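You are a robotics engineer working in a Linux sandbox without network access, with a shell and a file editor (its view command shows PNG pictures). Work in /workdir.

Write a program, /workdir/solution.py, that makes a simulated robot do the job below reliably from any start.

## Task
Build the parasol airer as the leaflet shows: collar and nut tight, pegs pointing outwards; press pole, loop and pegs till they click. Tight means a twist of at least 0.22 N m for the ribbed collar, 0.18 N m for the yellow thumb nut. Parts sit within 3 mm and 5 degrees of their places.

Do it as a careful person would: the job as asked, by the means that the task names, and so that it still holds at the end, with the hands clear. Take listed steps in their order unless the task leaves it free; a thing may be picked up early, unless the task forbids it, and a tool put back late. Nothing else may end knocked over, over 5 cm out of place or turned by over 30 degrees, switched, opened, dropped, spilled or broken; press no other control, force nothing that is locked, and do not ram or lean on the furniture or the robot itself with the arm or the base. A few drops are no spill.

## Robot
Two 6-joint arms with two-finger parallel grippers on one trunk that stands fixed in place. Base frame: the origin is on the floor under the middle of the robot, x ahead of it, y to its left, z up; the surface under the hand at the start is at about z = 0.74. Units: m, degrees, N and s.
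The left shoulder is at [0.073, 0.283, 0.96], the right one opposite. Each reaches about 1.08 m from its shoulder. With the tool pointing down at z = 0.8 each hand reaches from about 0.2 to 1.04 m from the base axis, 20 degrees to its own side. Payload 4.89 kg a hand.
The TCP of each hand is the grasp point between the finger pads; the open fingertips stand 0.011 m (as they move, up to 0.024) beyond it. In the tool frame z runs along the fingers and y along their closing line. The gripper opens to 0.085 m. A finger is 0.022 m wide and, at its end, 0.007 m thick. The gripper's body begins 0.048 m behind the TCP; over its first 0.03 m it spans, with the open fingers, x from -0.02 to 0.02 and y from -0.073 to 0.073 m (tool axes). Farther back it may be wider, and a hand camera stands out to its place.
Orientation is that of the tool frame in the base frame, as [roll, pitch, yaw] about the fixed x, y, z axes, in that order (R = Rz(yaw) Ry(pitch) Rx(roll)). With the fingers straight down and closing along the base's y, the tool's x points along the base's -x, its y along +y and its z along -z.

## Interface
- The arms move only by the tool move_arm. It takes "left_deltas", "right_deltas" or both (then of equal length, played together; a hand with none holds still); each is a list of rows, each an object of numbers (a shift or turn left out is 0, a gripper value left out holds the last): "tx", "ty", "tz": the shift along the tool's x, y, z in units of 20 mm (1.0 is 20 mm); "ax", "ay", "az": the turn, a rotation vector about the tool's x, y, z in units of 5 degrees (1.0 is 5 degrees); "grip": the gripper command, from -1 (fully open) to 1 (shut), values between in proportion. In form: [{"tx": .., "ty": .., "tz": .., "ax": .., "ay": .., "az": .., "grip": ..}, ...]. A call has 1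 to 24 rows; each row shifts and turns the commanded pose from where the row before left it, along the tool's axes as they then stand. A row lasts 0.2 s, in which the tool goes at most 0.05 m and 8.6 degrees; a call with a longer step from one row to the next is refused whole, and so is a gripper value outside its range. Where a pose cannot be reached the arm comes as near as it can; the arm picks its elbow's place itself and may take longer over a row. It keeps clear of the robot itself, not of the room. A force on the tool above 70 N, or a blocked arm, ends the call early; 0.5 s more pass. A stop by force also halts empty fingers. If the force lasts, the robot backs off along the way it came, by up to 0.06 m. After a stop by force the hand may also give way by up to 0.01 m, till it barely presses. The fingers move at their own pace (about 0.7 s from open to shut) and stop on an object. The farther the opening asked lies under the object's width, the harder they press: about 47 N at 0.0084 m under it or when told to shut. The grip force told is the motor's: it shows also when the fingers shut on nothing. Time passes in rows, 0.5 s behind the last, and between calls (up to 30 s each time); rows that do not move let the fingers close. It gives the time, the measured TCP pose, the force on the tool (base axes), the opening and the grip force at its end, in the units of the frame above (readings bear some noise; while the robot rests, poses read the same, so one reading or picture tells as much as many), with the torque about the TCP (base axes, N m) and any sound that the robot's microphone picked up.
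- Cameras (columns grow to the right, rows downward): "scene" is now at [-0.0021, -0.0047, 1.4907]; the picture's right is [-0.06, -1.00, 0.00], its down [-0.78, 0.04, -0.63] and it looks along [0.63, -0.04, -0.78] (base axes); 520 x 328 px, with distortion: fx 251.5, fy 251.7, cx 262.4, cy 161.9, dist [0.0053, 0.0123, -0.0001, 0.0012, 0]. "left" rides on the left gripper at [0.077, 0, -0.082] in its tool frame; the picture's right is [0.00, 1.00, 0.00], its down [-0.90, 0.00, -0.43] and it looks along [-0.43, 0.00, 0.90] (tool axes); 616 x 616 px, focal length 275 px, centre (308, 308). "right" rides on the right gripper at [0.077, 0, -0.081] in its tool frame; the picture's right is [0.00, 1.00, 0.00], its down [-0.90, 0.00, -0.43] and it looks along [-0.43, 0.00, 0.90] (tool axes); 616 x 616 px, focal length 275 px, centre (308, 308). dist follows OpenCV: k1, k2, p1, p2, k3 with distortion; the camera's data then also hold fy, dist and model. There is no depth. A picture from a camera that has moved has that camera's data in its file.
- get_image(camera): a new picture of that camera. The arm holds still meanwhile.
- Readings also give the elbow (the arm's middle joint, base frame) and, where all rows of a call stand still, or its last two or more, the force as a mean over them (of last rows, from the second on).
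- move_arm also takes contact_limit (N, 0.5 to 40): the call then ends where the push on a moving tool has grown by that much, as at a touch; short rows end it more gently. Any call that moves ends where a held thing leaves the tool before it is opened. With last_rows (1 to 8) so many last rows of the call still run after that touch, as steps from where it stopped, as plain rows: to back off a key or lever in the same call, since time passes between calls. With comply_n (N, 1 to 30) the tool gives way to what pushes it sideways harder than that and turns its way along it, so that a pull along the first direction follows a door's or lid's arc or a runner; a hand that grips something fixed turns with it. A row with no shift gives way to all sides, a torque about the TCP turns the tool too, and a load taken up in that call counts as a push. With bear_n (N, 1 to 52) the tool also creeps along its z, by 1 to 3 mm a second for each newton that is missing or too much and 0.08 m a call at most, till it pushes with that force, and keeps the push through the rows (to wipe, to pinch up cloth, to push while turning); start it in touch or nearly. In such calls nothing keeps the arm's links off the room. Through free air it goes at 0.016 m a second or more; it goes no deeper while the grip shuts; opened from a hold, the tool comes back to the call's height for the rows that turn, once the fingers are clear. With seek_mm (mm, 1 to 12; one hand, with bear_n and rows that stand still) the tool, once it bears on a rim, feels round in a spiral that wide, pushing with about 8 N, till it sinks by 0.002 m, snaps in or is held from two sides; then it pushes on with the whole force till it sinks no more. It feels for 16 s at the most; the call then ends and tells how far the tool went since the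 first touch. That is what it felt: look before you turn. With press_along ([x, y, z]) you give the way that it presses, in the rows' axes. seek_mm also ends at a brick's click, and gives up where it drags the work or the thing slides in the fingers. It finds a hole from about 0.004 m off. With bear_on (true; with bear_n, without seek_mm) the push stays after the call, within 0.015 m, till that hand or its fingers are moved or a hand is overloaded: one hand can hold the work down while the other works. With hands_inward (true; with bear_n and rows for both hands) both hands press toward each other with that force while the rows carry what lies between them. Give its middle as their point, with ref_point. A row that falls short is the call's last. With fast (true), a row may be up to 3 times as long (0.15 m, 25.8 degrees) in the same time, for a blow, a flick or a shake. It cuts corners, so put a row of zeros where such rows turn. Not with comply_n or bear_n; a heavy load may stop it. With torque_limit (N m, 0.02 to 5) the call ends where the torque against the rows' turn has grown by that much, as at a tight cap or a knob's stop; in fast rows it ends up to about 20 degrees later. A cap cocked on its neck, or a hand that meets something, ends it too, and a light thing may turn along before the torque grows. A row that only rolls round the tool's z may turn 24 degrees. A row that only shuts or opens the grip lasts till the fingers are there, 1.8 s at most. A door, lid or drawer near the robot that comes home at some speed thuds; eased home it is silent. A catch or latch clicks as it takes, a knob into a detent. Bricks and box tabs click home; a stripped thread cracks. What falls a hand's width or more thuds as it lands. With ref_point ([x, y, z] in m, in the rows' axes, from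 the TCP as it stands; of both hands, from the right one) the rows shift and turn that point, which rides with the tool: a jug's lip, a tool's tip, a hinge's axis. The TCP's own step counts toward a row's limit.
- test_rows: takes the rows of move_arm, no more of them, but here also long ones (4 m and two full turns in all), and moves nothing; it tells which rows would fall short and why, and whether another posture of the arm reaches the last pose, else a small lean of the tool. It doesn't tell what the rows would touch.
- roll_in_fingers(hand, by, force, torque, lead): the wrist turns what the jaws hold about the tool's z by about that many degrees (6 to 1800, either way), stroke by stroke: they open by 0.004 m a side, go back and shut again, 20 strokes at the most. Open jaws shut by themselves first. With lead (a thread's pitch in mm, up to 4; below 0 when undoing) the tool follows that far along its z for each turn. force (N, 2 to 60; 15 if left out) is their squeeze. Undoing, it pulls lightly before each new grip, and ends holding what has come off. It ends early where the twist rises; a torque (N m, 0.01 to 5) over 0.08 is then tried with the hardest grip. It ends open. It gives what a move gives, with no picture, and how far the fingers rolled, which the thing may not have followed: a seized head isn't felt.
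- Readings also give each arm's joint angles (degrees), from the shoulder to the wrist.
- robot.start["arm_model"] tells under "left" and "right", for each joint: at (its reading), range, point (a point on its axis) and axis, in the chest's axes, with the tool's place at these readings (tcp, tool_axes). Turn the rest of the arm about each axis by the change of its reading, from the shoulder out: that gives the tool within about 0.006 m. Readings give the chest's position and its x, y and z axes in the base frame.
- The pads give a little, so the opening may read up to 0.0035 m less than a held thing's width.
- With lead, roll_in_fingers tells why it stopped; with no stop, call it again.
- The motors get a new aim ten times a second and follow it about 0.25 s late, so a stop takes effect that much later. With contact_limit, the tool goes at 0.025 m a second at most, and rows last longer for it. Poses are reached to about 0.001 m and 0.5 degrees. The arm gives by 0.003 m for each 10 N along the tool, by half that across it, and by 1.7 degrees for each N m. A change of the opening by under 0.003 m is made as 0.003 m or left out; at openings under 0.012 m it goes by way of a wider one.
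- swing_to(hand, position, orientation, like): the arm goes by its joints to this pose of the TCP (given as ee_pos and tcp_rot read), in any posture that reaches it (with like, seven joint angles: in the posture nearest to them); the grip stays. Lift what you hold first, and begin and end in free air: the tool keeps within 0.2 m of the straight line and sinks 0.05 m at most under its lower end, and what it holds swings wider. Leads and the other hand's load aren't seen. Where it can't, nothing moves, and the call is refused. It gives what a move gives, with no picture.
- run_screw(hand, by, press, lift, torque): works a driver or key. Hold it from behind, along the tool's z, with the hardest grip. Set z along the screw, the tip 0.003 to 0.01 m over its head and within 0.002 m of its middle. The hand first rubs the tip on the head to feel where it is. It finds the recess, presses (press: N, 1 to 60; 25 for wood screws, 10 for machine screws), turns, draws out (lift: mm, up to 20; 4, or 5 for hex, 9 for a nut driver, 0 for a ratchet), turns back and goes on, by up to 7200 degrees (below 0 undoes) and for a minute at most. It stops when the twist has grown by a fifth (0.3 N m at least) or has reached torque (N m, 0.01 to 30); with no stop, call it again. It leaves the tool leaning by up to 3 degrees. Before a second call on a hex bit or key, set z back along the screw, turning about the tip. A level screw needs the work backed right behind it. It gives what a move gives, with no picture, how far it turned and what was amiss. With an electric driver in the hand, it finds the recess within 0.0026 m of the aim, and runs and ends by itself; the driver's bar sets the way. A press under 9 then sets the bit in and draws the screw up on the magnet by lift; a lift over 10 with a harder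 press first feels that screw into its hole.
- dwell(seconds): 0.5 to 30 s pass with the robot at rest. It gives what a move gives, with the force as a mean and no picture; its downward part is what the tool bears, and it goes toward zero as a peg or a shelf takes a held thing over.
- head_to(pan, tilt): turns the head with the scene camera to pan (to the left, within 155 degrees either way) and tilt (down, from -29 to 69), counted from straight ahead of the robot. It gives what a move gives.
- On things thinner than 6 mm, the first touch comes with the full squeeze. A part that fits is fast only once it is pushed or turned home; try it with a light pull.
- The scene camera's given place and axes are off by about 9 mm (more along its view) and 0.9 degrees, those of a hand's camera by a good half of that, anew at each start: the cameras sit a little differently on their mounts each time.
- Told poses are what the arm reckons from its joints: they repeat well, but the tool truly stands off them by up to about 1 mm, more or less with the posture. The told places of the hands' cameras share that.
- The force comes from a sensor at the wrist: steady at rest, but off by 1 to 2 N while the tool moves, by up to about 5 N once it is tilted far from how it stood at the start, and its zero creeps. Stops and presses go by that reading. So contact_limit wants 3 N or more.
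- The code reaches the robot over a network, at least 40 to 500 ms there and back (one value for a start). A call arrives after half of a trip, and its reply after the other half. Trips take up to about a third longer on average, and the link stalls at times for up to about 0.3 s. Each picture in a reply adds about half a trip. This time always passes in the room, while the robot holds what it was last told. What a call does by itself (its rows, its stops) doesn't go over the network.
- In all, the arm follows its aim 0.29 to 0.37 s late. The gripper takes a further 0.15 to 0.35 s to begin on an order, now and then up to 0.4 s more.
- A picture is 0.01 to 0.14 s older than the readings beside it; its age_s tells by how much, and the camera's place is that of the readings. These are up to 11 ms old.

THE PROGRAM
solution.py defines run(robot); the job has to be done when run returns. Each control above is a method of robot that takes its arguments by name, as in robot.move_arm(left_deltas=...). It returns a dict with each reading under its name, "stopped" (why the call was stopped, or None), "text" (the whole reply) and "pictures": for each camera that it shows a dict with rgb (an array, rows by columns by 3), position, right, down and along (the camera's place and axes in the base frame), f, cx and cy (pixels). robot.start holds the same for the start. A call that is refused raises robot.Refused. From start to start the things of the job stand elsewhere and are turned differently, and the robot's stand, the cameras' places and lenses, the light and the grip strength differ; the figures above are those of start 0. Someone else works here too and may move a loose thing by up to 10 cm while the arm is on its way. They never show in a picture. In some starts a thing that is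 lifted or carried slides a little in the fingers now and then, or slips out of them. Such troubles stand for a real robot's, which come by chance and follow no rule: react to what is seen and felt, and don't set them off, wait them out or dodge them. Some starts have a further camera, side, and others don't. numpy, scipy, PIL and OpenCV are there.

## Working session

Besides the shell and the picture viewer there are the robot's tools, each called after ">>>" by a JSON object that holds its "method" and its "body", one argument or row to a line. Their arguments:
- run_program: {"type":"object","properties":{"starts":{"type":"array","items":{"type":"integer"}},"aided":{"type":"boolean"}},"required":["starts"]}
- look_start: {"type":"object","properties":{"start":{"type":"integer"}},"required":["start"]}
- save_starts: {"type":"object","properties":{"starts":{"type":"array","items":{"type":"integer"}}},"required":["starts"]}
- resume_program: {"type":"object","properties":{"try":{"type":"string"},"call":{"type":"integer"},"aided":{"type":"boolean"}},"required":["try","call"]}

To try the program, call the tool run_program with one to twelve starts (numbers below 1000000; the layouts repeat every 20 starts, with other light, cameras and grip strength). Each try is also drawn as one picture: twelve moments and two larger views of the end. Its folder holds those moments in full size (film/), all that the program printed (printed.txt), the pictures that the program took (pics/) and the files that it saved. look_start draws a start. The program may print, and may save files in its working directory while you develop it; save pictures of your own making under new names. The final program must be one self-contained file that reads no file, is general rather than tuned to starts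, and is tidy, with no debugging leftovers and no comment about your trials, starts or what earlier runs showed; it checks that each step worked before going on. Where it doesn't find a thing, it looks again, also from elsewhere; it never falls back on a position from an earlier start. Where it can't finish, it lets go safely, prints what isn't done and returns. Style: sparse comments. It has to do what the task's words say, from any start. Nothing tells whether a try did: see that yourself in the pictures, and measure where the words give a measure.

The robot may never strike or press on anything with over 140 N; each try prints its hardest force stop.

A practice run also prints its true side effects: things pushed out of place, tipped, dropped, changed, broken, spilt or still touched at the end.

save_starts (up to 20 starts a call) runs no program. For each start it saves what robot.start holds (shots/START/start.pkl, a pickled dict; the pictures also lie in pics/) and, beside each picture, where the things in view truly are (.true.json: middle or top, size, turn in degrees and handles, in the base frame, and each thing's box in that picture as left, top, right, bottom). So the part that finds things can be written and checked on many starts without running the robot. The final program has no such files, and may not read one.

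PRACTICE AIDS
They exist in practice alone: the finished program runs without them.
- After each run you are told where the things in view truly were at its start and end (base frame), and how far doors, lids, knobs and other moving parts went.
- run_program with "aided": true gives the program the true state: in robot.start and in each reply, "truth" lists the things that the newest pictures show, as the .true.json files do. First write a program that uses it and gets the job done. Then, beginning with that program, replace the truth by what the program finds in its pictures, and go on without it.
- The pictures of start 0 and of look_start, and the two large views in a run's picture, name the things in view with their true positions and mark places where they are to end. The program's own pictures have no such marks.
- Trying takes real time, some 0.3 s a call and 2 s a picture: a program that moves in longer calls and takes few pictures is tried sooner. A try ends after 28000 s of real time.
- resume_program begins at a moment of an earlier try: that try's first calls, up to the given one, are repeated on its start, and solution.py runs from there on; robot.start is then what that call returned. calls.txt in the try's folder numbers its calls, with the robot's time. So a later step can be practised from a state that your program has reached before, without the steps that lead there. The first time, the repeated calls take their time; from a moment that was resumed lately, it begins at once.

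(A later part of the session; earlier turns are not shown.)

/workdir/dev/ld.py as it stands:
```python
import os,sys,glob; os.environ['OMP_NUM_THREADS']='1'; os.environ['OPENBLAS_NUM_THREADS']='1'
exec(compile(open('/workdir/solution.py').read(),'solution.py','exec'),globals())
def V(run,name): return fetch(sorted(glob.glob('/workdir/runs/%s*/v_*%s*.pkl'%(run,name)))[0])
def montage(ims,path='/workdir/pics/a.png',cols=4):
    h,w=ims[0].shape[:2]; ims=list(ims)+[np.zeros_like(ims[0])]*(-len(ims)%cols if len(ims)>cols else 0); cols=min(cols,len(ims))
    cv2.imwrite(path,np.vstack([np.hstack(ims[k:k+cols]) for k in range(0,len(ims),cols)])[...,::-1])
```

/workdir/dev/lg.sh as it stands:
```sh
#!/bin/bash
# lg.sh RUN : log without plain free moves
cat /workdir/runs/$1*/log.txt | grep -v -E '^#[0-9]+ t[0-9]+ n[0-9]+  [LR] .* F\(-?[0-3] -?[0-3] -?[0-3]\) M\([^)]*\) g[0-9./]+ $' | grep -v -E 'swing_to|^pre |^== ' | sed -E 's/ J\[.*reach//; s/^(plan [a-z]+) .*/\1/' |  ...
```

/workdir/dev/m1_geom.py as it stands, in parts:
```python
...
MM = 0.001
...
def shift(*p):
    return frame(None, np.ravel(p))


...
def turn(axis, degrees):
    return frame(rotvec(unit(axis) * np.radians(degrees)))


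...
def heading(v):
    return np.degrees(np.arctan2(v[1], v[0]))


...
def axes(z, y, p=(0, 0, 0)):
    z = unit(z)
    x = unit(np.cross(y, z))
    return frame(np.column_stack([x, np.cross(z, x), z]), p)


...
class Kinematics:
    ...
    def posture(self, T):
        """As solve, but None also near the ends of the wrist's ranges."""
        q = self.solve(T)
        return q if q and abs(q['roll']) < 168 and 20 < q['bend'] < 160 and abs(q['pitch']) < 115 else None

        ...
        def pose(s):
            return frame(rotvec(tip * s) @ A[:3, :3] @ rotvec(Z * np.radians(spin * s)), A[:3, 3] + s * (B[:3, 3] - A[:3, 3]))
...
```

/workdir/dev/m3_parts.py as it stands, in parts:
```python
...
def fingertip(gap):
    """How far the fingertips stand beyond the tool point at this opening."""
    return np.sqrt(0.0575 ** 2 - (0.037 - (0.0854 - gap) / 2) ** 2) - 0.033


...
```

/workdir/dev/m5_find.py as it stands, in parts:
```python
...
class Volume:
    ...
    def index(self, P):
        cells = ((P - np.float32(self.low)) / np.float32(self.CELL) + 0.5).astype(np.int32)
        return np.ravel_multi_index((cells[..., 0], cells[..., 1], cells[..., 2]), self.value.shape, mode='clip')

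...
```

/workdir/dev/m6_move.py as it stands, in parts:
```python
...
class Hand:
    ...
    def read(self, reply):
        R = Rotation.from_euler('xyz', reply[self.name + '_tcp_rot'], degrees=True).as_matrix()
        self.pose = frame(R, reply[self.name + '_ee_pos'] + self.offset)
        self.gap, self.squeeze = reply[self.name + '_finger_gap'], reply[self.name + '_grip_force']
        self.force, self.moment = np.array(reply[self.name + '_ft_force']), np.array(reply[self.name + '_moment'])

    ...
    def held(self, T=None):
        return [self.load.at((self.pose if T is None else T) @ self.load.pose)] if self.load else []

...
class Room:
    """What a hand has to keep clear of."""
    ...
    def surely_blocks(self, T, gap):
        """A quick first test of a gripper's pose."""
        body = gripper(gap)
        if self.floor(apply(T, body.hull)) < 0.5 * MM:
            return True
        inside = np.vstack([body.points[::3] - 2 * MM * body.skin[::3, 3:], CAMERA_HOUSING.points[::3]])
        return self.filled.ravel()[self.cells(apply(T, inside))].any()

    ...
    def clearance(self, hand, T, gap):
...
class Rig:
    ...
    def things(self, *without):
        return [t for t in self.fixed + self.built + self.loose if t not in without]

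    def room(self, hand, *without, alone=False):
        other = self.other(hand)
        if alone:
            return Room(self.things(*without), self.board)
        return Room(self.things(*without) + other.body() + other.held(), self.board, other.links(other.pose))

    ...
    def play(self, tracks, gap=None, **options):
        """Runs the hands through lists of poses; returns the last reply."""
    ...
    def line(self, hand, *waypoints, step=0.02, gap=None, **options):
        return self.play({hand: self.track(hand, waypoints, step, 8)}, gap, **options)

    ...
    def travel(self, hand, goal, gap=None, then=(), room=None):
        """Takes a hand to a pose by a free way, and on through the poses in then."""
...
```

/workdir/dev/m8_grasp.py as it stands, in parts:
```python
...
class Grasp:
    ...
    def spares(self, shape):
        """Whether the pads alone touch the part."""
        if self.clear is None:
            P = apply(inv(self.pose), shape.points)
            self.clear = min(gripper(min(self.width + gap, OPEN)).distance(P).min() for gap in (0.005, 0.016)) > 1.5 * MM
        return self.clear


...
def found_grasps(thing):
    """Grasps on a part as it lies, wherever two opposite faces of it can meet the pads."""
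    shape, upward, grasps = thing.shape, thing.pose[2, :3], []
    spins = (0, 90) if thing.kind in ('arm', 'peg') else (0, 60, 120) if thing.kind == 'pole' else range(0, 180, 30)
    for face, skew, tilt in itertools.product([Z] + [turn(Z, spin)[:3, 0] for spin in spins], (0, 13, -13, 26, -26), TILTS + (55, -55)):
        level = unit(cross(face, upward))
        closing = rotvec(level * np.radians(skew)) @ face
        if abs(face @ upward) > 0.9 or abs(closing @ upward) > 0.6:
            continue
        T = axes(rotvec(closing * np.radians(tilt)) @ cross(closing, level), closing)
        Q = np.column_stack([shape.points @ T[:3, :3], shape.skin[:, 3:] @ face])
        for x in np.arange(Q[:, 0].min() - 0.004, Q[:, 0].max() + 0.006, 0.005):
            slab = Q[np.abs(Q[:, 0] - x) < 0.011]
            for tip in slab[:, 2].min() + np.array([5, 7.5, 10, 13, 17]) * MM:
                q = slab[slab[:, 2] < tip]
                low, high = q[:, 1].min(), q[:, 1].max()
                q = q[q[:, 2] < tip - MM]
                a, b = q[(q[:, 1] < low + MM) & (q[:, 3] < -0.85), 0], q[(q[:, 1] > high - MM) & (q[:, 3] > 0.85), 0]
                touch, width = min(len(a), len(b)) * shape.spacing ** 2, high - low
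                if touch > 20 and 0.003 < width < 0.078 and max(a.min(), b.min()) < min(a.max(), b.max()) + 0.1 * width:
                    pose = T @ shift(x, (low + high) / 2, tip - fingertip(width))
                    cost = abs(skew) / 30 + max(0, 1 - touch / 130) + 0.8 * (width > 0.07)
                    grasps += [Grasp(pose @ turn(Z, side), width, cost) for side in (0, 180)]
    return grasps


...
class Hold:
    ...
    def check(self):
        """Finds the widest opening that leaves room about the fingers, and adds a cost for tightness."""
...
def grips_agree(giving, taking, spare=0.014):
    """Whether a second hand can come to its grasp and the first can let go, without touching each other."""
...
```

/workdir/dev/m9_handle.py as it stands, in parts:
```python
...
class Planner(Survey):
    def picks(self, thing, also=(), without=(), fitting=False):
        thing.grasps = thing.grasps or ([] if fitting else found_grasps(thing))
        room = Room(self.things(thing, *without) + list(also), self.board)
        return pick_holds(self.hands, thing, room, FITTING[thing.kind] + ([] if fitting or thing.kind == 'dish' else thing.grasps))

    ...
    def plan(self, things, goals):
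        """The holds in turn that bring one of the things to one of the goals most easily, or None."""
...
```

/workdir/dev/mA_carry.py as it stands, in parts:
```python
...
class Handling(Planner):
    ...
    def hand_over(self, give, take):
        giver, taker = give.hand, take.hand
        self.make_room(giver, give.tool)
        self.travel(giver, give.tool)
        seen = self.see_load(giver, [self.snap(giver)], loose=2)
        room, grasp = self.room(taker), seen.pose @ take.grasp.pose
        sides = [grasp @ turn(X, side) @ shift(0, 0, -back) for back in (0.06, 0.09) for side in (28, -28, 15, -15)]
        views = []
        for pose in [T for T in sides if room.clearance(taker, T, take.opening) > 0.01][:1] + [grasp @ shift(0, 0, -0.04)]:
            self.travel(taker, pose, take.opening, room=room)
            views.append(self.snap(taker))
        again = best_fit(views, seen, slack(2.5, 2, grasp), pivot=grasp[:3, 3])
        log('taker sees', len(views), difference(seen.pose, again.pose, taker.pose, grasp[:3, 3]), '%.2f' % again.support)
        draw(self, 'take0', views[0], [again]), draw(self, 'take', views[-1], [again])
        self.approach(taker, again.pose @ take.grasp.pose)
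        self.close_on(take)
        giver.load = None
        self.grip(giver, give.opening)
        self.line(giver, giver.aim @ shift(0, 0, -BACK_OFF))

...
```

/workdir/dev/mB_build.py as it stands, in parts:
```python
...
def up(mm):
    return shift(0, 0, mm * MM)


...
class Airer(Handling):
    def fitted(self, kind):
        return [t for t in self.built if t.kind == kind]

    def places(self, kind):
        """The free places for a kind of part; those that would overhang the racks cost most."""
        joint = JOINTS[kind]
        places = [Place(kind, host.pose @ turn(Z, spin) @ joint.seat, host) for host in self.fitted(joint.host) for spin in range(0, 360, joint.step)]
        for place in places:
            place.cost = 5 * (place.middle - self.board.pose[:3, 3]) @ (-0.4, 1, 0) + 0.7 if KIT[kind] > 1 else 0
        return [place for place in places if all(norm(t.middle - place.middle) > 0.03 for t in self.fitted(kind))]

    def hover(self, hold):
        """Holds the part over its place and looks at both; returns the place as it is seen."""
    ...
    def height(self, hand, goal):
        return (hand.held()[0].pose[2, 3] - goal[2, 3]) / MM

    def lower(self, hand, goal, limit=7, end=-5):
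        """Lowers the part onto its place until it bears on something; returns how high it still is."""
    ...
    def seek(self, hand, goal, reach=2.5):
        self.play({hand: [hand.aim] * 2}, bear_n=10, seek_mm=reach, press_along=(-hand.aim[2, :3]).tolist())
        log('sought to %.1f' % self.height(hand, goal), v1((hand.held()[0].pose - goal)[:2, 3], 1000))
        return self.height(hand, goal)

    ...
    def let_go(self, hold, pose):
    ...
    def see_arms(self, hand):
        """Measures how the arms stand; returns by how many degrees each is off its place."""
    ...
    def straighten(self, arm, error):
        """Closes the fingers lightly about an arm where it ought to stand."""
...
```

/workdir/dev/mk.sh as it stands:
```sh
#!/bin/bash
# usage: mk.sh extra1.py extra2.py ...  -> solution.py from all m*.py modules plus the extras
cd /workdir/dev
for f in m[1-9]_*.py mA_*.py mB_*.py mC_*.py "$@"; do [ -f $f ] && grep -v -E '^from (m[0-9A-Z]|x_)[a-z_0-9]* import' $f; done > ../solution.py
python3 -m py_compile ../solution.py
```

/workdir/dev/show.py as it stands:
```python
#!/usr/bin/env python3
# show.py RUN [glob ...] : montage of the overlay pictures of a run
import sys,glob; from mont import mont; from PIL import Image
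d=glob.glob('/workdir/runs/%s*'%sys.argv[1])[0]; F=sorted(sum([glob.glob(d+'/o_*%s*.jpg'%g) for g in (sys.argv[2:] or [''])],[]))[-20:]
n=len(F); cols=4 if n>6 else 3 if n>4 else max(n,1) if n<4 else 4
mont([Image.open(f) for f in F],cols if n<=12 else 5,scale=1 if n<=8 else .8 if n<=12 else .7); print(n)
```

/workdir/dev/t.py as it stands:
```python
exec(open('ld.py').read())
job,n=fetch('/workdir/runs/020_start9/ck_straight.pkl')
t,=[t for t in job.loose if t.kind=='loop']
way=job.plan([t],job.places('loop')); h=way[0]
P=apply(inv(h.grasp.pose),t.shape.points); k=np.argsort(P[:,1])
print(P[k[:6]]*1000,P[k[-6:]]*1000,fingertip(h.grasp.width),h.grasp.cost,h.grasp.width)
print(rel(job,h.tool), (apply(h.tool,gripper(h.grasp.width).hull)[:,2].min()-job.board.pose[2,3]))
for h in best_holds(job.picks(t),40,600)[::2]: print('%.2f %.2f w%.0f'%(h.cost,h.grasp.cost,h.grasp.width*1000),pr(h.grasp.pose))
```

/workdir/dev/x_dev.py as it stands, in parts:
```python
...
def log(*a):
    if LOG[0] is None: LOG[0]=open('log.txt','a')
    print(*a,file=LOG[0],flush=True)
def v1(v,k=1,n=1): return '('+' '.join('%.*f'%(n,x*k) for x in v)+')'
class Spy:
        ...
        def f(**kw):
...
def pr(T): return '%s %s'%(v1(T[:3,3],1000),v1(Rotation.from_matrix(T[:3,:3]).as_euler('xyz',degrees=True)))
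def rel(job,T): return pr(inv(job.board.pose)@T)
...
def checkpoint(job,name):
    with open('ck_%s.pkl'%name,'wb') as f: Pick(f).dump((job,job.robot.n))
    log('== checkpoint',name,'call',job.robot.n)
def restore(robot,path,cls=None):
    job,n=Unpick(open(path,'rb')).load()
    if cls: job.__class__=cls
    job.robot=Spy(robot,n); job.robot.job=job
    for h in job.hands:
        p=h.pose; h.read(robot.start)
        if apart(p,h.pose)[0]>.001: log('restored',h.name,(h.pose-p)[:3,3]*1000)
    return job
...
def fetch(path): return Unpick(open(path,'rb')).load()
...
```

```bash
cd /workdir/dev; python3 - <<'E'
s=open('m8_grasp.py').read()
old=s[s.index("        Q = np.column_stack([shape.points @ T"):s.index("                    pose = T @ shift(x, (low")]
new='''        Q = np.column_stack([shape.points @ T[:3, :3], shape.skin[:, 3:] @ face, shape.points @ face])
        for x in np.arange(Q[:, 0].min() + 0.001, Q[:, 0].max() + 0.001, 0.005):
            slab = Q[np.abs(Q[:, 0] - x) < 0.012]
            for tip in slab[:, 2].min() + np.array([5, 7.5, 10, 13, 17]) * MM:
                outer = slab[slab[:, 2] < tip + 0.5 * MM]
                q = outer[(outer[:, 2] < tip - 2.2 * MM) & (np.abs(outer[:, 0] - x) < 0.009)]
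                if len(q) < 4 or np.ptp(q[:, 4]) < np.ptp(outer[:, 4]) - 0.3 * MM:
                    continue
                low, high = outer[:, 1].min(), outer[:, 1].max()
                a, b = q[(q[:, 1] < low + 1.3 * MM) & (q[:, 3] < -0.85), 0], q[(q[:, 1] > high - 1.3 * MM) & (q[:, 3] > 0.85), 0]
                touch, width = min(len(a), len(b)) * shape.spacing ** 2, high - low
                if touch > 15 and 0.003 < width < 0.078 and max(a.min(), b.min()) < min(a.max(), b.max()) + 0.1 * width:
'''
s=s.replace(old,new).replace("max(0, 1 - touch / 130)","max(0, 1 - touch / 110)")
open('m8_grasp.py','w').write(s)
s=open('mA_carry.py').read()
s=s.replace("sides = [grasp @ turn(X, side) @ shift(0, 0, -back) for back in (0.06, 0.09) for side in (28, -28, 15, -15)]",
"sides = [grasp @ turn(axis, side) @ shift(0, 0, -0.07) for side in (28, -28, 15, -15) for axis in (X, Y)]")
open('mA_carry.py','w').write(s)
E
cat > e5.py <<'E'


def put(s,kind,**kw):
    way=s.plan([t for t in s.loose if t.kind==kind],s.places(kind)); hold=s.fetch(way)
    goal=s.hover(hold); left=s.lower(hold.hand,goal,**kw)
    return hold,goal,left
def slow(s,hand,goal,limit):
    start,free=hand.aim,hand.force[2]
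    for d in np.arange(1.5,30,1.5):
        r=s.play({hand:[up(-d)@start]})
        log('press %.1f h %.1f F %.1f'%(d,s.height(hand,goal),hand.force[2]-free))
        if 'snap' in r['text'] or hand.force[2]-free>limit: break
@guarded
def run(robot):
    s=restore(robot,'/workdir/runs/020_start9/ck_straight.pkl',Airer); R=s.right
    for t in s.loose: t.grasps=None
    hold,goal,left=put(s,'loop',end=-8)
    if left>8: s.seek(hold.hand,goal)
    slow(s,hold.hand,goal,45)
    s.let_go(hold,hold.hand.held()[0].pose)
    checkpoint(s,'loop')
    hold,goal,left=put(s,'peg',end=-3,limit=5)
    checkpoint(s,'peg0')
    if left>8: s.seek(hold.hand,goal)
    slow(s,hold.hand,goal,25)
    s.let_go(hold,goal)
    checkpoint(s,'peg')
E
./mk.sh x_dev.py e5.py; sed -i 's/^job,n=fetch.*/job,n=fetch("\/workdir\/runs\/020_start9\/ck_straight.pkl")\nfor t in job.loose: t.grasps=None/' t.py;  python3 t.py | tail -22 | head -12; python3 mock.py; grep -v '^#' /tmp/log.txt | cut -c1-300
```

```text
 [ -5.81 -17.3   19.93]
 [ -8.33 -17.3   19.49]
 [ -7.07 -17.3   19.71]
 [ -9.59 -17.3   19.26]] [[-10.85  17.3   19.04]
 [-12.11  17.3   18.82]
 [ -9.59  17.3   19.26]
 [ -8.33  17.3   19.49]
 [ -7.07  17.3   19.71]
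 [ -5.81  17.3   19.93]] 0.0233177591883768 0.6931818181818181 0.034600000000000006
(25.0 -151.5 27.9) (-178.6 -20.0 64.7) 0.0017132861924799014
1.26 0.37 w17 (0.0 19.5 11.1) (180.0 -60.0 -90.0)
1.41 0.69 w35 (0.0 20.6 24.0) (-180.0 -80.0 -90.0)
mock ok 3s
plan loop (36.1 -126.7 11.8) (100.0 1.3 -24.8) left 1.69 w35 o51 (25.0 -151.5 27.9) (-178.6 -20.0 64.7) | left 0.78 w35 o49 (-60.0 253.7 149.8) (180.0 40.0 90.0) | right 0.87 w6 o20 (-60.0 226.3 150.2) (-140.0 -0.0 0.0) | right 0.00 w6 o16 (-0.2 0.6 254.5) (180.0 -0.0 -150.0)
pre loop (0.0 -0.0 0.0) (-0.0 0.0 0.0) 0.60 0.80 200
held loop (0.0 0.0 0.0) (0.0 0.0 -0.0) 0.60 200
taker sees 2 (-0.0 0.0 0.0) (-0.0 0.0 -0.0) 0.60
held loop (0.0 0.0 0.0) (0.0 0.0 0.0) 0.60 200
goal (-0.0 -0.0 -0.0) (0.0 0.0 0.0) 0.60 200
lowered to -7.3
press 1.5 h -8.8 F 0.0
after loop (0.2 0.7 203.7) (0.1 0.1 -149.8) 0.60
plan peg (-99.4 207.8 71.4) (0.1 1.9 -179.4) right 1.29 w14 o30 (-103.3 207.9 98.8) (179.9 -1.9 0.6) | right 0.27 w14 o24 (-3.7 -129.1 214.1) (-179.9 -0.5 87.7)
pre peg (-0.0 -0.0 0.0) (0.0 0.0 0.0) 0.60 0.80 200
held peg (0.0 0.0 0.0) (0.0 0.0 0.0) 0.60 200
goal (0.0 0.0 -0.0) (-0.0 0.0 -0.0) 0.60 200
lowered to -3.0
press 1.5 h -4.5 F 0.0
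after peg (-3.6 -125.9 186.6) (-0.1 0.5 -92.3) 0.60
```

```bash
cd /workdir/dev; python3 - <<'E'
s=open('m8_grasp.py').read()
s=s.replace("cost = abs(skew) / 30 + max(0, 1 - touch / 110) + 0.8 * (width > 0.07)","cost = abs(skew) / 30 + max(0, 1 - touch / 110) + ((np.r_[a, b].mean() - x) / 0.007) ** 2 + 0.8 * (width > 0.07)")
open('m8_grasp.py','w').write(s)
E
./mk.sh x_dev.py e5.py; python3 t.py | tail -22 | head -12; python3 mock.py; grep '^plan' /tmp/log.txt | cut -c1-300
```

```text
 [ 30.86 -17.87  21.21]
 [ 32.57 -17.85  21.53]
 [ 32.57 -17.85  21.53]
 [ 29.59 -17.82  20.99]] [[28.33 15.94 28.56]
 [25.36 15.97 28.02]
 [25.36 15.97 28.02]
 [27.07 15.99 28.34]
 [25.81 16.04 28.12]
 [25.81 16.04 28.12]] 0.024422170889764894 1.2567542744917162 0.017381401276168378
(40.7 -128.9 30.9) (165.7 -0.0 -114.8) 0.0034555278920535004
1.66 0.77 w17 (0.0 19.5 11.1) (180.0 -60.0 -90.0)
2.02 1.26 w17 (4.7 18.9 -3.3) (-13.0 -80.0 90.0)
mock ok 3s
plan loop (36.1 -126.7 11.8) (100.0 1.3 -24.8) right 2.02 w17 o33 (40.7 -128.9 30.9) (165.7 -0.0 -114.8) | right 1.16 w17 o31 (-40.4 -253.4 93.3) (152.7 -47.0 159.2) | left 1.18 w6 o20 (-79.6 -226.6 106.7) (127.9 -9.7 58.6) | left 0.00 w6 o16 (-0.2 0.6 254.5) (180.0 -0.0 150.0)
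plan peg (-99.4 207.8 71.4) (0.1 1.9 -179.4) right 1.29 w14 o30 (-103.3 207.9 98.8) (179.9 -1.9 0.6) | right 0.27 w14 o24 (-3.7 -129.1 214.1) (-179.9 -0.5 87.7)
```

```bash
cd /workdir/dev; cat > t.py <<'E'
exec(open('ld.py').read())
job,n=fetch('/workdir/runs/020_start9/ck_straight.pkl')
t,=[t for t in job.loose if t.kind=='loop']; t.grasps=None
H=[h for h in job.picks(t) if h.hand is job.right]
fits=job.fits(job.places('loop')); G={f.grasp for f in fits}
for h in sorted(H,key=lambda h:h.cost)[:50]:
    c=h.cost; h.check(); print('%.2f %.2f %.2f w%.0f'%(c,h.cost,h.grasp.cost,h.grasp.width*1000),pr(h.grasp.pose),sum(grips_agree(h.grasp,g) for g in G)) if h.grasp.pose[0,1]>0 else 0
E
python3 t.py
```

```text
1.04 inf 0.52 w17 (0.0 18.1 3.3) (-180.0 80.0 90.0) 9
1.15 inf 0.69 w35 (0.0 19.8 29.0) (-180.0 80.0 90.0) 6
1.15 inf 0.67 w35 (0.0 20.5 34.2) (-180.0 80.0 90.0) 6
1.46 inf 0.91 w17 (0.0 22.0 4.0) (-180.0 80.0 90.0) 9
1.76 inf 1.26 w17 (4.7 18.9 -3.3) (13.0 80.0 -90.0) 14
1.77 1.79 0.77 w17 (0.0 19.5 11.1) (180.0 60.0 90.0) 0
1.77 inf 1.48 w35 (1.2 18.6 26.4) (-26.0 78.3 -120.0) 0
1.92 2.30 1.45 w35 (0.0 20.6 24.0) (-180.0 80.0 90.0) 6
1.96 inf 1.43 w35 (0.0 20.1 22.8) (0.0 60.0 -90.0) 6
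2.01 inf 1.49 w17 (5.3 18.5 -4.6) (-13.0 78.3 -120.0) 14
2.09 inf 1.56 w35 (0.0 20.0 28.7) (0.0 60.0 -90.0) 5
2.19 inf 1.84 w35 (0.0 20.4 37.1) (0.0 80.0 -90.0) 4
2.39 inf 1.83 w18 (-1.1 17.9 3.3) (152.8 79.1 67.7) 9
2.42 2.42 1.40 w17 (0.0 23.0 13.1) (180.0 60.0 90.0) 0
2.48 inf 1.49 w35 (0.0 20.4 34.7) (180.0 60.0 90.0) 0
2.51 inf 2.11 w18 (0.3 15.5 -3.6) (-26.0 78.3 -120.0) 12
2.54 3.17 2.03 w18 (1.1 17.8 2.4) (-151.5 79.3 113.6) 11
2.58 2.58 1.54 w17 (0.0 20.9 6.1) (180.0 60.0 90.0) 0
2.86 inf 2.57 w35 (0.2 16.9 16.6) (-26.0 78.3 -120.0) 4
2.88 3.43 1.91 w35 (0.0 20.2 28.8) (180.0 60.0 90.0) 0
3.09 inf 2.59 w35 (-1.1 20.6 24.1) (152.8 79.1 67.7) 2
3.11 4.33 1.98 w17 (4.5 20.1 6.3) (175.5 59.7 73.3) 2
3.28 3.96 1.60 w35 (0.0 18.6 36.9) (180.0 45.0 90.0) 0
```

```bash
cd /workdir/dev; sed -i 's/Q\[:, 0\].max() + 0.001, 0.005)/Q[:, 0].max() + 0.001, max(0.003, np.ptp(Q[:, 0]) \/ 22))/; s/cost = abs(skew) \/ 30 +/cost = abs(skew) \/ 18 +/' m8_grasp.py; sed -i 's/Q\[:, 0\].min() + 0.001/Q[:, 0].min() - 0.001/' m8_grasp.py; ./mk.sh x_dev.py e5.py; python3 mock.py; grep '^plan' /tmp/log.txt | cut -c1-300
```

```text
mock ok 3s
plan loop (36.1 -126.7 11.8) (100.0 1.3 -24.8) left 2.45 w35 o51 (25.0 -151.5 27.9) (-178.6 -20.0 64.7) | left 0.78 w35 o49 (-60.0 253.7 149.8) (180.0 40.0 90.0) | right 0.87 w6 o20 (-60.0 226.3 150.2) (-140.0 -0.0 0.0) | right 0.00 w6 o16 (-0.2 0.6 254.5) (180.0 -0.0 -150.0)
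plan peg (-99.4 207.8 71.4) (0.1 1.9 -179.4) right 1.29 w14 o30 (-103.3 207.9 98.8) (179.9 -1.9 0.6) | right 0.27 w14 o24 (-3.7 -129.1 214.1) (-179.9 -0.5 87.7)
```

```bash
cd /workdir/dev; cat > t.py <<'E'
exec(open('ld.py').read())
job,n=fetch('/workdir/runs/020_start9/ck_straight.pkl')
t,=[t for t in job.loose if t.kind=='loop']; t.grasps=None
H=[h for h in job.picks(t) if h.hand is job.right]
fits=job.fits(job.places('loop')); G={f.grasp for f in fits}
for h in sorted(H,key=lambda h:h.cost)[:24]:
    c=h.cost; h.check(); print('%.2f %.2f %.2f w%.0f'%(c,h.cost,h.grasp.cost,h.grasp.width*1000),pr(h.grasp.pose),sum(grips_agree(h.grasp,g) for g in G),h.grasp.clear,'%.1f'%(1000*h.room.clearance(h.hand,h.tool,h.grasp.width)),v1(h.tool[:3,0]))
E
python3 t.py
```

```text
0.58 inf 0.21 w17 (0.0 17.9 5.3) (-180.0 -80.0 -90.0) 0 False -0.9 (-0.4 -0.8 -0.3)
0.73 inf 0.21 w17 (0.0 17.9 5.3) (-180.0 80.0 90.0) 8 False -0.9 (0.4 0.8 0.3)
1.01 inf 0.66 w35 (0.0 20.5 33.1) (-180.0 -80.0 -90.0) 6 True 0.0 (-0.4 -0.8 -0.3)
1.06 inf 0.67 w17 (0.0 18.0 2.2) (-180.0 -80.0 -90.0) 1 True -3.2 (-0.4 -0.8 -0.3)
1.08 inf 0.75 w35 (0.0 20.4 30.1) (-180.0 -80.0 -90.0) 6 True 0.4 (-0.4 -0.8 -0.3)
1.10 inf 0.71 w17 (0.0 21.9 6.0) (-180.0 -80.0 -90.0) 8 False 0.2 (-0.4 -0.8 -0.3)
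1.14 inf 0.66 w35 (0.0 20.5 33.1) (-180.0 80.0 90.0) 6 True 0.0 (0.4 0.8 0.3)
1.21 inf 0.67 w17 (0.0 18.0 2.2) (-180.0 80.0 90.0) 12 True -3.2 (0.4 0.8 0.3)
1.22 inf 0.75 w35 (0.0 20.4 30.1) (-180.0 80.0 90.0) 6 True 0.4 (0.4 0.8 0.3)
1.24 inf 0.71 w17 (0.0 21.9 6.0) (-180.0 80.0 90.0) 8 False 0.2 (0.4 0.8 0.3)
1.30 inf 0.97 w35 (0.0 20.1 27.0) (-180.0 -80.0 -90.0) 5 True 0.7 (-0.4 -0.8 -0.3)
1.41 inf 1.00 w17 (0.0 21.9 2.9) (-180.0 -80.0 -90.0) 12 True -2.1 (-0.4 -0.8 -0.3)
1.43 inf 0.97 w35 (0.0 20.1 27.0) (-180.0 80.0 90.0) 6 True 0.7 (0.4 0.8 0.3)
1.56 inf 1.00 w17 (0.0 21.9 2.9) (-180.0 80.0 90.0) 12 True -2.1 (0.4 0.8 0.3)
1.56 inf 1.24 w35 (0.0 20.1 19.4) (0.0 -60.0 90.0) 6 True -7.5 (-0.4 -0.9 0.3)
1.64 1.66 0.77 w17 (0.0 19.5 11.1) (180.0 -60.0 -90.0) 0 True 2.9 (-0.3 -0.7 -0.6)
1.66 inf 1.35 w15 (5.1 28.3 7.5) (-90.0 0.0 -178.7) 0 False -13.6 (-0.9 0.4 -0.0)
1.66 inf 1.32 w17 (4.7 19.3 -1.3) (-13.0 -80.0 90.0) 9 False 3.4 (-0.4 -0.9 -0.0)
1.76 inf 1.43 w35 (0.0 20.1 22.8) (0.0 -60.0 90.0) 6 True -6.7 (-0.4 -0.9 0.3)
1.77 inf 1.24 w35 (0.0 20.1 19.4) (0.0 60.0 -90.0) 6 True -7.5 (0.4 0.9 -0.3)
1.77 inf 1.44 w35 (0.0 20.0 26.3) (0.0 -60.0 90.0) 6 True -8.1 (-0.4 -0.9 0.3)
1.77 1.79 0.77 w17 (0.0 19.5 11.1) (180.0 60.0 90.0) 0 True 2.9 (0.3 0.7 0.6)
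1.78 2.17 1.45 w35 (0.0 20.6 24.0) (-180.0 -80.0 -90.0) 5 True 1.7 (-0.4 -0.8 -0.3)
1.81 inf 1.32 w17 (4.7 19.3 -1.3) (13.0 80.0 -90.0) 9 False 3.4 (0.4 0.9 0.0)
```

```bash
cd /workdir/dev; cat > t.py <<'E'
exec(open('ld.py').read())
job,n=fetch('/workdir/runs/020_start9/ck_straight.pkl')
t,=[t for t in job.loose if t.kind=='loop']; t.grasps=None
G=found_grasps(t); print(len(G))
room=Room(job.things(t),job.board)
for g in sorted(G,key=lambda g:g.cost)[:40:2]:
    T=t.pose@g.pose; print('%.2f w%.0f'%(g.cost,g.width*1000),pr(g.pose),v1(T[:3,2]),g.spares(t.shape),room.surely_blocks(T,g.width+.007),'%.1f'%(1000*room.clearance(job.right,T,g.width)))
print([(x.kind,rel(job,x.pose)) for x in job.built if x.kind=='arm'])
E
python3 t.py
```

```text
2060
0.18 w17 (-8.0 13.9 -1.0) (0.0 78.6 -60.0) (0.4 -0.2 -0.9) True True -28.6
0.18 w35 (0.0 18.1 32.7) (-180.0 80.0 90.0) (0.1 0.3 -0.9) True True -2.3
0.18 w35 (0.0 15.1 32.2) (-180.0 80.0 90.0) (0.1 0.3 -0.9) True True -5.1
0.18 w35 (0.0 11.2 31.5) (-180.0 80.0 90.0) (0.1 0.3 -0.9) True True -8.9
0.18 w35 (0.0 18.1 26.3) (0.0 80.0 -90.0) (-0.0 0.0 -1.0) True True -20.4
0.18 w35 (0.0 15.1 26.9) (0.0 80.0 -90.0) (-0.0 0.0 -1.0) True True -20.6
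0.18 w35 (0.0 11.2 27.6) (0.0 80.0 -90.0) (-0.0 0.0 -1.0) True True -20.4
0.18 w47 (-0.6 13.4 23.4) (90.0 0.0 1.3) (0.1 0.2 -1.0) True True -11.1
0.19 w17 (-8.8 15.3 5.2) (180.0 81.4 120.0) (0.6 0.1 -0.8) True True -4.6
0.19 w47 (4.8 12.3 23.4) (90.0 0.0 -18.7) (-0.2 0.3 -0.9) True True -9.3
0.20 w47 (-4.0 12.7 23.4) (90.0 0.0 21.3) (0.4 0.0 -0.9) True True -20.3
0.20 w17 (0.0 16.1 -0.7) (0.0 80.0 -90.0) (-0.0 0.0 -1.0) False True -19.9
0.21 w35 (0.0 13.5 38.8) (180.0 60.0 90.0) (0.3 0.6 -0.8) True True -7.1
0.21 w17 (0.0 17.9 5.3) (-180.0 80.0 90.0) (0.1 0.3 -0.9) False False -0.9
0.22 w47 (-0.7 17.4 23.4) (90.0 0.0 1.3) (0.1 0.2 -1.0) True True -10.5
0.24 w47 (-6.8 11.6 23.4) (90.0 0.0 21.3) (0.4 0.0 -0.9) True True -18.6
0.26 w35 (0.0 14.2 35.7) (180.0 60.0 90.0) (0.3 0.6 -0.8) True True -6.0
0.27 w47 (6.1 16.1 23.4) (90.0 0.0 -18.7) (-0.2 0.3 -0.9) True True -5.6
0.27 w47 (2.0 13.3 23.4) (90.0 0.0 -18.7) (-0.2 0.3 -0.9) True True -8.3
0.27 w17 (0.0 7.5 -13.2) (0.0 25.0 -90.0) (-0.4 -0.7 -0.6) True True -63.6
[('arm', '(17.6 -7.7 176.2) (0.0 0.1 -31.2)'), ('arm', '(16.3 11.7 176.2) (0.0 -0.8 27.5)'), ('arm', '(0.6 -17.9 176.0) (-0.1 0.5 -92.3)'), ('arm', '(0.2 20.7 176.7) (0.0 -1.3 88.7)'), ('arm', '(-16.7 11.6 176.2) (-0.0 0.1 149.4)'), ('arm', '(-16.5 -8.0 175.9) (-0.0 0.2 -149.5)')]
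```

```bash
cd /workdir/dev; sed -i "s/    for t in s.loose: t.grasps=None/    for t in s.loose: t.grasps=[g for g in found_grasps(t) if g.width<.02] if t.kind=='loop' else None/" e5.py; ./mk.sh x_dev.py e5.py; python3 mock.py; grep '^plan' /tmp/log.txt | cut -c1-300
```

```text
mock ok 4s
plan loop (36.1 -126.7 11.8) (100.0 1.3 -24.8) left 2.80 w17 o33 (41.1 -128.0 30.9) (165.7 -0.0 -114.8) | left 1.02 w17 o31 (-41.6 255.3 192.5) (-177.3 -49.8 -143.5) | right 1.08 w6 o20 (-78.4 224.7 207.5) (-130.8 -10.1 -41.4) | right 0.00 w6 o16 (-0.2 0.6 254.5) (180.0 -0.0 -150.0)
plan peg (-99.4 207.8 71.4) (0.1 1.9 -179.4) right 1.29 w14 o30 (-103.3 207.9 98.8) (179.9 -1.9 0.6) | right 0.27 w14 o24 (-3.7 -129.1 214.1) (-179.9 -0.5 87.7)
```

>>> {"method": "resume_program", "body": {
  "try": "020_start9",
  "call": 288
}}

```text
start 9: the program ran to its end; ended at 938 s after 80 calls; force stops 0; side effects: none; picture: runs/021_start9/film.png
truly, at the start (base frame, m): drip dish middle [0.62, -0.285, 0.758], turned -90.0 degrees; dish gasket middle [0.485, -0.335, 0.761], turned -90.0 degrees; slotted hub middle [0.509, -0.114, 0.76], turned -72.0 degrees; airer arm middle [0.625, 0.372, 0.77], turned 0.0 degrees; airer arm middle [0.625, 0.335, 0.77], turned 0.0 degrees; airer arm middle [0.422, 0.261, 0.755], turned 105.0 degrees; airer arm middle [0.625, 0.261, 0.77], turned 0.0 degrees; airer arm middle [0.625, 0.224, 0.77], turned 0.0 degrees; airer arm middle [0.666, 0.145, 0.756], turned 165.0 degrees; clamp disc middle [0.417, -0.24, 0.761], turned -90.0 degrees; ribbed collar middle [0.49, -0.245, 0.757], turned -90.0 degrees; six-sided pole middle [0.42, 0.007, 0.769], turned 97.0 degrees; clip-on peg middle [0.521, 0.229, 0.756], turned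 164.0 degrees; clip-on peg middle [0.488, 0.362, 0.756], turned 67.0 degrees; clip-on peg middle [0.477, 0.298, 0.795], turned -180.0 degrees; clip-on peg middle [0.477, 0.26, 0.795], turned -180.0 degrees
truly, at the end (base frame, m): drip dish middle [0.584, 0.011, 0.776], turned -91.0 degrees; dish gasket middle [0.585, 0.012, 0.772], turned -91.0 degrees; slotted hub middle [0.585, 0.011, 0.914], turned -89.0 degrees; airer arm middle [0.65, -0.027, 0.927], turned -31.0 degrees; airer arm middle [0.65, 0.047, 0.927], turned 28.0 degrees; airer arm middle [0.521, -0.028, 0.927], turned -149.0 degrees; airer arm middle [0.584, -0.063, 0.927], turned -92.0 degrees; airer arm middle [0.585, 0.085, 0.927], turned 89.0 degrees; airer arm middle [0.52, 0.048, 0.927], turned 150.0 degrees; clamp disc middle [0.585, 0.01, 0.941], turned -103.0 degrees; ribbed collar middle [0.585, 0.011, 0.783], turned -98.0 degrees; six-sided pole middle [0.585, 0.011, 0.87], turned -30.0 degrees; clip-on peg middle [0.521, 0.229, 0.756], turned 164.0 degrees; clip-on peg middle [0.488, 0.362, 0.756], turned 67.0 degrees; clip-on peg middle [0.477, 0.298, 0.795], turned -179.0 degrees; clip-on peg middle [0.477, 0.26, 0.795], turned -179.0 degrees
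```

```bash
cd /workdir/dev; ./lg.sh 021 300; grep '==' ../runs/021*/log.txt; python3 show.py 021
```

```text
plan loop
#292 t830 n12 contact_limit=10 L p(39.7 -130.3 31.2) e(-1.8 -0.8 0.3) 0.2 F(0 0 2) M(-0.02 -0.08 0.00) g34.0/0 
held loop (-0.6 -1.5 1.2) (1.0 -2.7 4.5) 0.61 116
taker sees 2 (0.1 -1.0 0.4) (0.9 0.2 -1.1) 0.58
#302 t850 n11 contact_limit=10 R p(-81.2 225.4 205.3) e(0.1 0.1 -0.5) 0.3 F(-1 -0 1) M(-0.05 -0.01 -0.07) g19.6/0 
held loop (-0.3 0.0 -0.1) (0.1 -0.5 0.1) 0.90 25
goal (-0.1 1.2 0.0) (-0.0 -0.0 -0.0) 0.49 295
#312 t865 n12 contact_limit=7 R p(-0.3 2.2 265.6) e(0.0 0.5 20.2) 0.1 F(-0 0 0) M(-0.02 -0.01 0.00) g6.0/36 row 5 (right hand): TOUCH
lowered to 11.2
#314 t884 n2 bear_n=10 seek_mm=2.5 press_along=[-0.01 -0.    1.  ] R p(-2.2 1.4 258.2) e(-1.9 -0.8 -7.4) 0.3 F(-1 -0 9) M(0.11 0.05 -0.01) g6.0/36 the right tool went since the first touch: [-0.0016, -0.0006, 0.0]
sought to 4.2 (-1.6 -0.4)
#316 t886 n1  R p(-2.0 1.4 258.5) e(0.0 0.0 1.4) 0.0 F(-0 -1 5) M(0.09 0.02 -0.01) g6.0/35 
press 1.5 h 4.1 F 2.7
#317 t886 n1  R p(-1.9 1.4 258.4) e(0.1 0.0 2.8) 0.0 F(-1 -1 7) M(0.08 0.01 -0.01) g6.0/36 
press 3.0 h 4.0 F 5.0
#319 t887 n1  R p(-1.8 1.5 258.2) e(0.2 0.1 4.1) 0.0 F(-1 -1 9) M(0.05 0.06 -0.01) g6.0/36 
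press 4.5 h 3.8 F 6.9
#321 t888 n1  R p(-1.6 1.9 258.1) e(0.4 0.5 5.5) 0.1 F(-1 -1 14) M(0.06 0.05 -0.01) g6.0/36 
press 6.0 h 3.7 F 11.3
#323 t890 n1  R p(-1.9 2.0 258.1) e(0.1 0.6 7.0) 0.2 F(-0 -1 15) M(0.09 -0.02 0.00) g6.0/36 
press 7.5 h 3.7 F 13.0
#325 t891 n1  R p(-1.6 1.7 258.0) e(0.4 0.3 8.4) 0.3 F(-1 -0 20) M(0.08 0.07 -0.01) g6.0/36 
press 9.0 h 3.6 F 17.3
#327 t892 n1  R p(-1.6 2.1 257.9) e(0.4 0.7 9.8) 0.3 F(-1 -2 21) M(0.04 0.08 0.00) g6.0/36 
press 10.5 h 3.5 F 19.0
#329 t893 n1  R p(-1.9 1.8 257.6) e(0.1 0.4 11.0) 0.5 F(0 0 25) M(0.02 0.08 0.00) g6.0/36 
press 12.0 h 3.2 F 22.4
#331 t894 n1  R p(-1.5 2.0 257.5) e(0.5 0.6 12.4) 0.5 F(-1 -1 27) M(0.01 0.13 -0.01) g6.0/36 
press 13.5 h 3.1 F 25.1
#333 t895 n1  R p(-2.0 1.6 257.1) e(0.0 0.2 13.5) 0.3 F(-1 -0 29) M(-0.02 0.24 -0.01) g6.0/36 heard: snap
press 15.0 h 2.7 F 26.5
#335 t897 n1  R p(-1.8 1.6 257.0) e(0.2 0.2 13.4) 0.4 F(-0 -0 1) M(0.03 -0.01 0.00) g16.1/0 
after loop (-1.4 2.0 215.1) (0.2 0.8 -150.5) 0.67
plan peg
#340 t907 n12 contact_limit=10 R p(-103.8 210.1 99.1) e(-0.2 0.7 0.2) 0.3 F(0 0 2) M(0.00 0.06 -0.01) g29.9/0 
held peg (-0.2 0.1 0.0) (0.7 0.0 -0.5) 0.65 44
goal (0.1 -0.7 0.0) (0.0 -0.0 0.3) 0.71 96
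#349 t925 n8 contact_limit=5 R p(-4.2 -128.3 221.6) e(-0.2 0.1 10.5) 0.3 F(1 0 0) M(0.04 0.08 0.01) g13.1/37 row 5 (right hand): TOUCH
lowered to 7.6
press 1.5 h 7.4 F 2.2
#352 t928 n1  R p(-4.1 -128.5 220.7) e(0.0 -0.2 2.0) 0.1 F(0 -1 7) M(0.06 0.12 0.01) g13.1/37 
press 3.0 h 6.6 F 5.8
#354 t928 n1  R p(-4.1 -128.5 220.4) e(0.0 -0.2 3.2) 0.1 F(0 -1 8) M(0.02 0.13 0.01) g13.1/37 
press 4.5 h 6.3 F 6.6
#356 t930 n1  R p(-3.9 -128.7 219.4) e(0.2 -0.4 3.7) 0.1 F(-1 -1 11) M(0.00 0.05 0.00) g13.1/37 
press 6.0 h 5.3 F 9.8
#358 t931 n1  R p(-3.9 -128.7 219.0) e(0.2 -0.4 4.8) 0.1 F(-1 -2 12) M(0.10 0.09 0.01) g13.1/36 
press 7.5 h 4.9 F 10.8
#360 t932 n1  R p(-4.0 -128.6 218.5) e(0.1 -0.3 5.8) 0.1 F(-1 -2 14) M(0.07 0.10 0.01) g13.1/37 
press 9.0 h 4.4 F 12.7
#362 t933 n1  R p(-3.9 -128.9 216.7) e(0.2 -0.6 5.5) 0.1 F(-1 -2 12) M(0.05 0.01 0.02) g13.1/37 
press 10.5 h 2.6 F 11.2
#364 t934 n1  R p(-3.5 -128.8 214.3) e(0.6 -0.5 4.6) 0.1 F(-1 -4 13) M(0.00 0.07 0.02) g13.1/36 heard: snap
press 12.0 h 0.2 F 11.7
#366 t936 n1  R p(-3.6 -128.6 214.6) e(0.5 -0.3 4.9) 0.0 F(-0 -0 1) M(0.08 -0.02 0.02) g23.7/0 
after peg (-3.5 -125.4 186.8) (0.1 0.7 -91.8) 0.67
== checkpoint loop call 337
== checkpoint peg0 call 350
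== checkpoint peg call 368
10
```

View /workdir/pics/a.png

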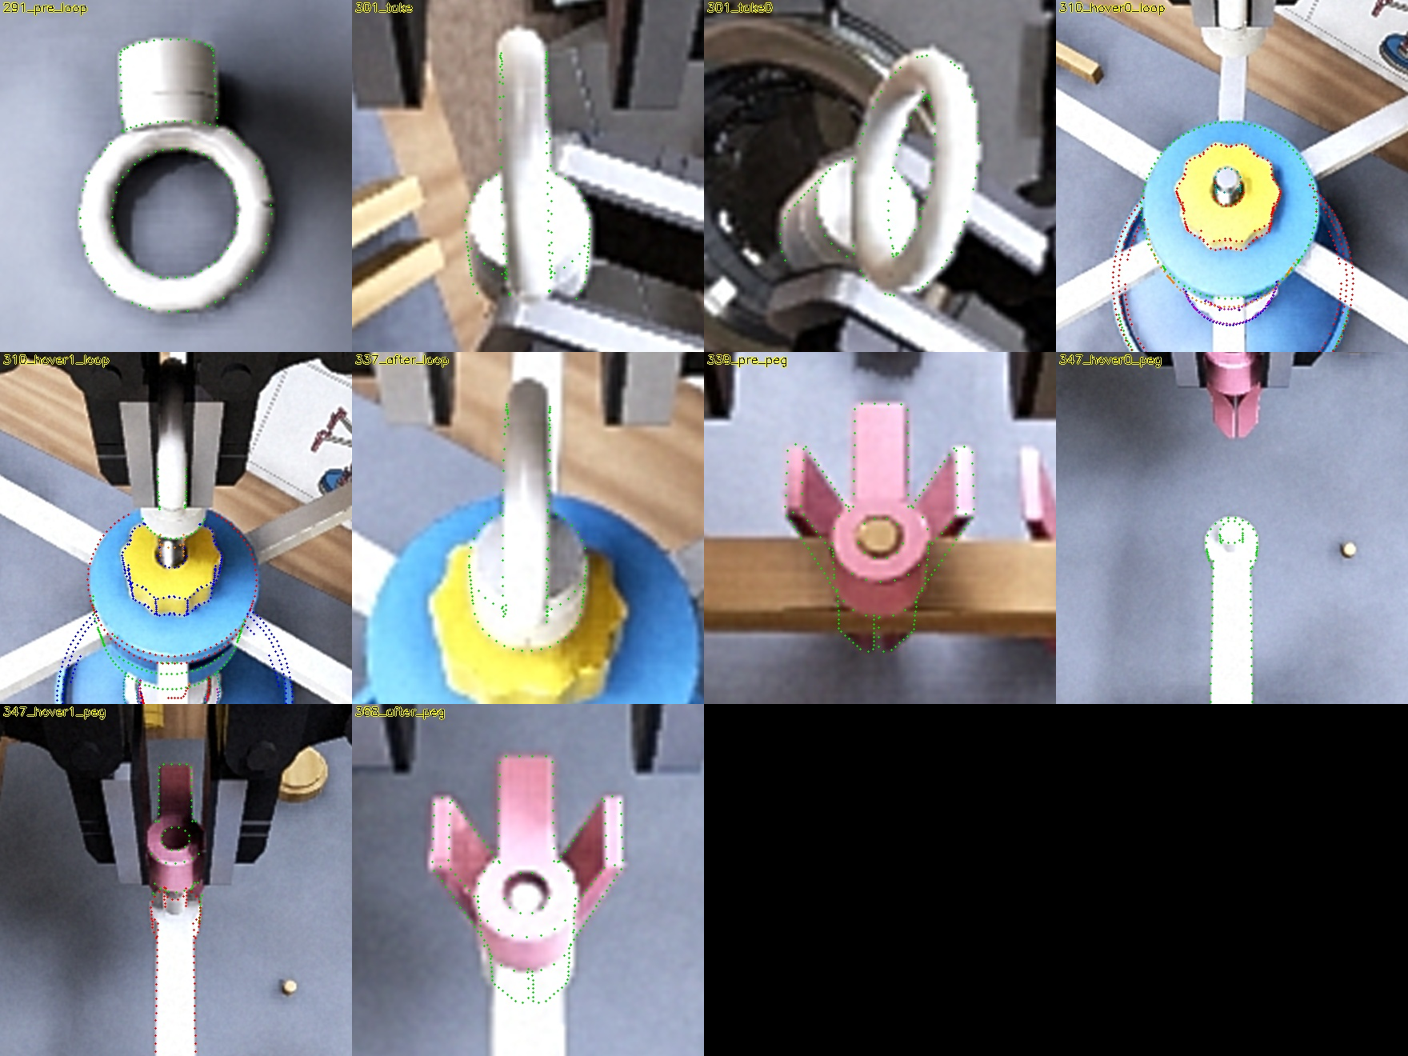

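```bash
cd /workdir/dev
cat > e5.py <<'E'


@guarded
def run(robot):
    s=restore(robot,'/workdir/runs/021_start9/ck_peg.pkl',Airer); R=s.right
    errors=s.see_arms(R)
    for arm,e in errors.items():
        if abs(heading(arm.pose[:3,0])-27.5)<5: s.straighten(arm,e)
    s.see_arms(R)
    peg,=s.fitted('peg')
    T=peg.pose@axes(-Z,Y,(0.002,0,.012+fingertip(0)))@turn(Z,180)
    if R.arm.posture(T) is None or abs(R.arm.posture(T)['roll'])>140: T=T@turn(Z,180)
    s.travel(R,up(20)@T,0.001)
    s.line(R,up(2)@T)
    free=R.force[2]
    for d in np.arange(2,24,2):
        s.play({R:[up(-d)@T]})
        h=(R.pose-T)[2,3]*1000
        log('press %.1f h %.1f F %.1f'%(d,h,R.force[2]-free))
        if h<-7 or R.force[2]-free>36: break
    s.line(R,up(30)@T,step=.004)
    s.see_arms(R)
E
./mk.sh x_dev.py e5.py; python3 mock.py
```

```text
mock ok 1s
```

>>> {"method": "resume_program", "body": {
  "try": "021_start9",
  "call": 368
}}

```text
start 9: the program ran to its end; ended at 972 s after 38 calls; force stops 0; side effects: none; picture: runs/022_start9/film.png
truly, at the start (base frame, m): drip dish middle [0.62, -0.285, 0.758], turned -90.0 degrees; dish gasket middle [0.485, -0.335, 0.761], turned -90.0 degrees; slotted hub middle [0.509, -0.114, 0.76], turned -72.0 degrees; airer arm middle [0.625, 0.372, 0.77], turned 0.0 degrees; airer arm middle [0.625, 0.335, 0.77], turned 0.0 degrees; airer arm middle [0.422, 0.261, 0.755], turned 105.0 degrees; airer arm middle [0.625, 0.261, 0.77], turned 0.0 degrees; airer arm middle [0.625, 0.224, 0.77], turned 0.0 degrees; airer arm middle [0.666, 0.145, 0.756], turned 165.0 degrees; clamp disc middle [0.417, -0.24, 0.761], turned -90.0 degrees; ribbed collar middle [0.49, -0.245, 0.757], turned -90.0 degrees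; six-sided pole middle [0.42, 0.007, 0.769], turned 97.0 degrees; clip-on peg middle [0.521, 0.229, 0.756], turned 164.0 degrees; clip-on peg middle [0.488, 0.362, 0.756], turned 67.0 degrees; clip-on peg middle [0.477, 0.298, 0.795], turned -180.0 degrees; clip-on peg middle [0.477, 0.26, 0.795], turned -180.0 degrees
truly, at the end (base frame, m): drip dish middle [0.585, 0.011, 0.776], turned -91.0 degrees; dish gasket middle [0.586, 0.012, 0.772], turned -91.0 degrees; slotted hub middle [0.586, 0.011, 0.914], turned -89.0 degrees; airer arm middle [0.65, -0.026, 0.927], turned -31.0 degrees; airer arm middle [0.65, 0.049, 0.927], turned 30.0 degrees; airer arm middle [0.522, -0.027, 0.927], turned -149.0 degrees; airer arm middle [0.585, -0.063, 0.927], turned -92.0 degrees; airer arm middle [0.586, 0.086, 0.927], turned 89.0 degrees; airer arm middle [0.521, 0.048, 0.927], turned 150.0 degrees; clamp disc middle [0.586, 0.011, 0.941], turned -103.0 degrees; ribbed collar middle [0.586, 0.011, 0.783], turned -98.0 degrees; six-sided pole middle [0.586, 0.011, 0.87], turned -30.0 degrees; clip-on peg middle [0.521, 0.229, 0.756], turned 164.0 degrees; clip-on peg middle [0.488, 0.362, 0.756], turned 67.0 degrees; clip-on peg middle [0.477, 0.298, 0.795], turned -179.0 degrees; clip-on peg middle [0.477, 0.26, 0.795], turned -179.0 degrees
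```

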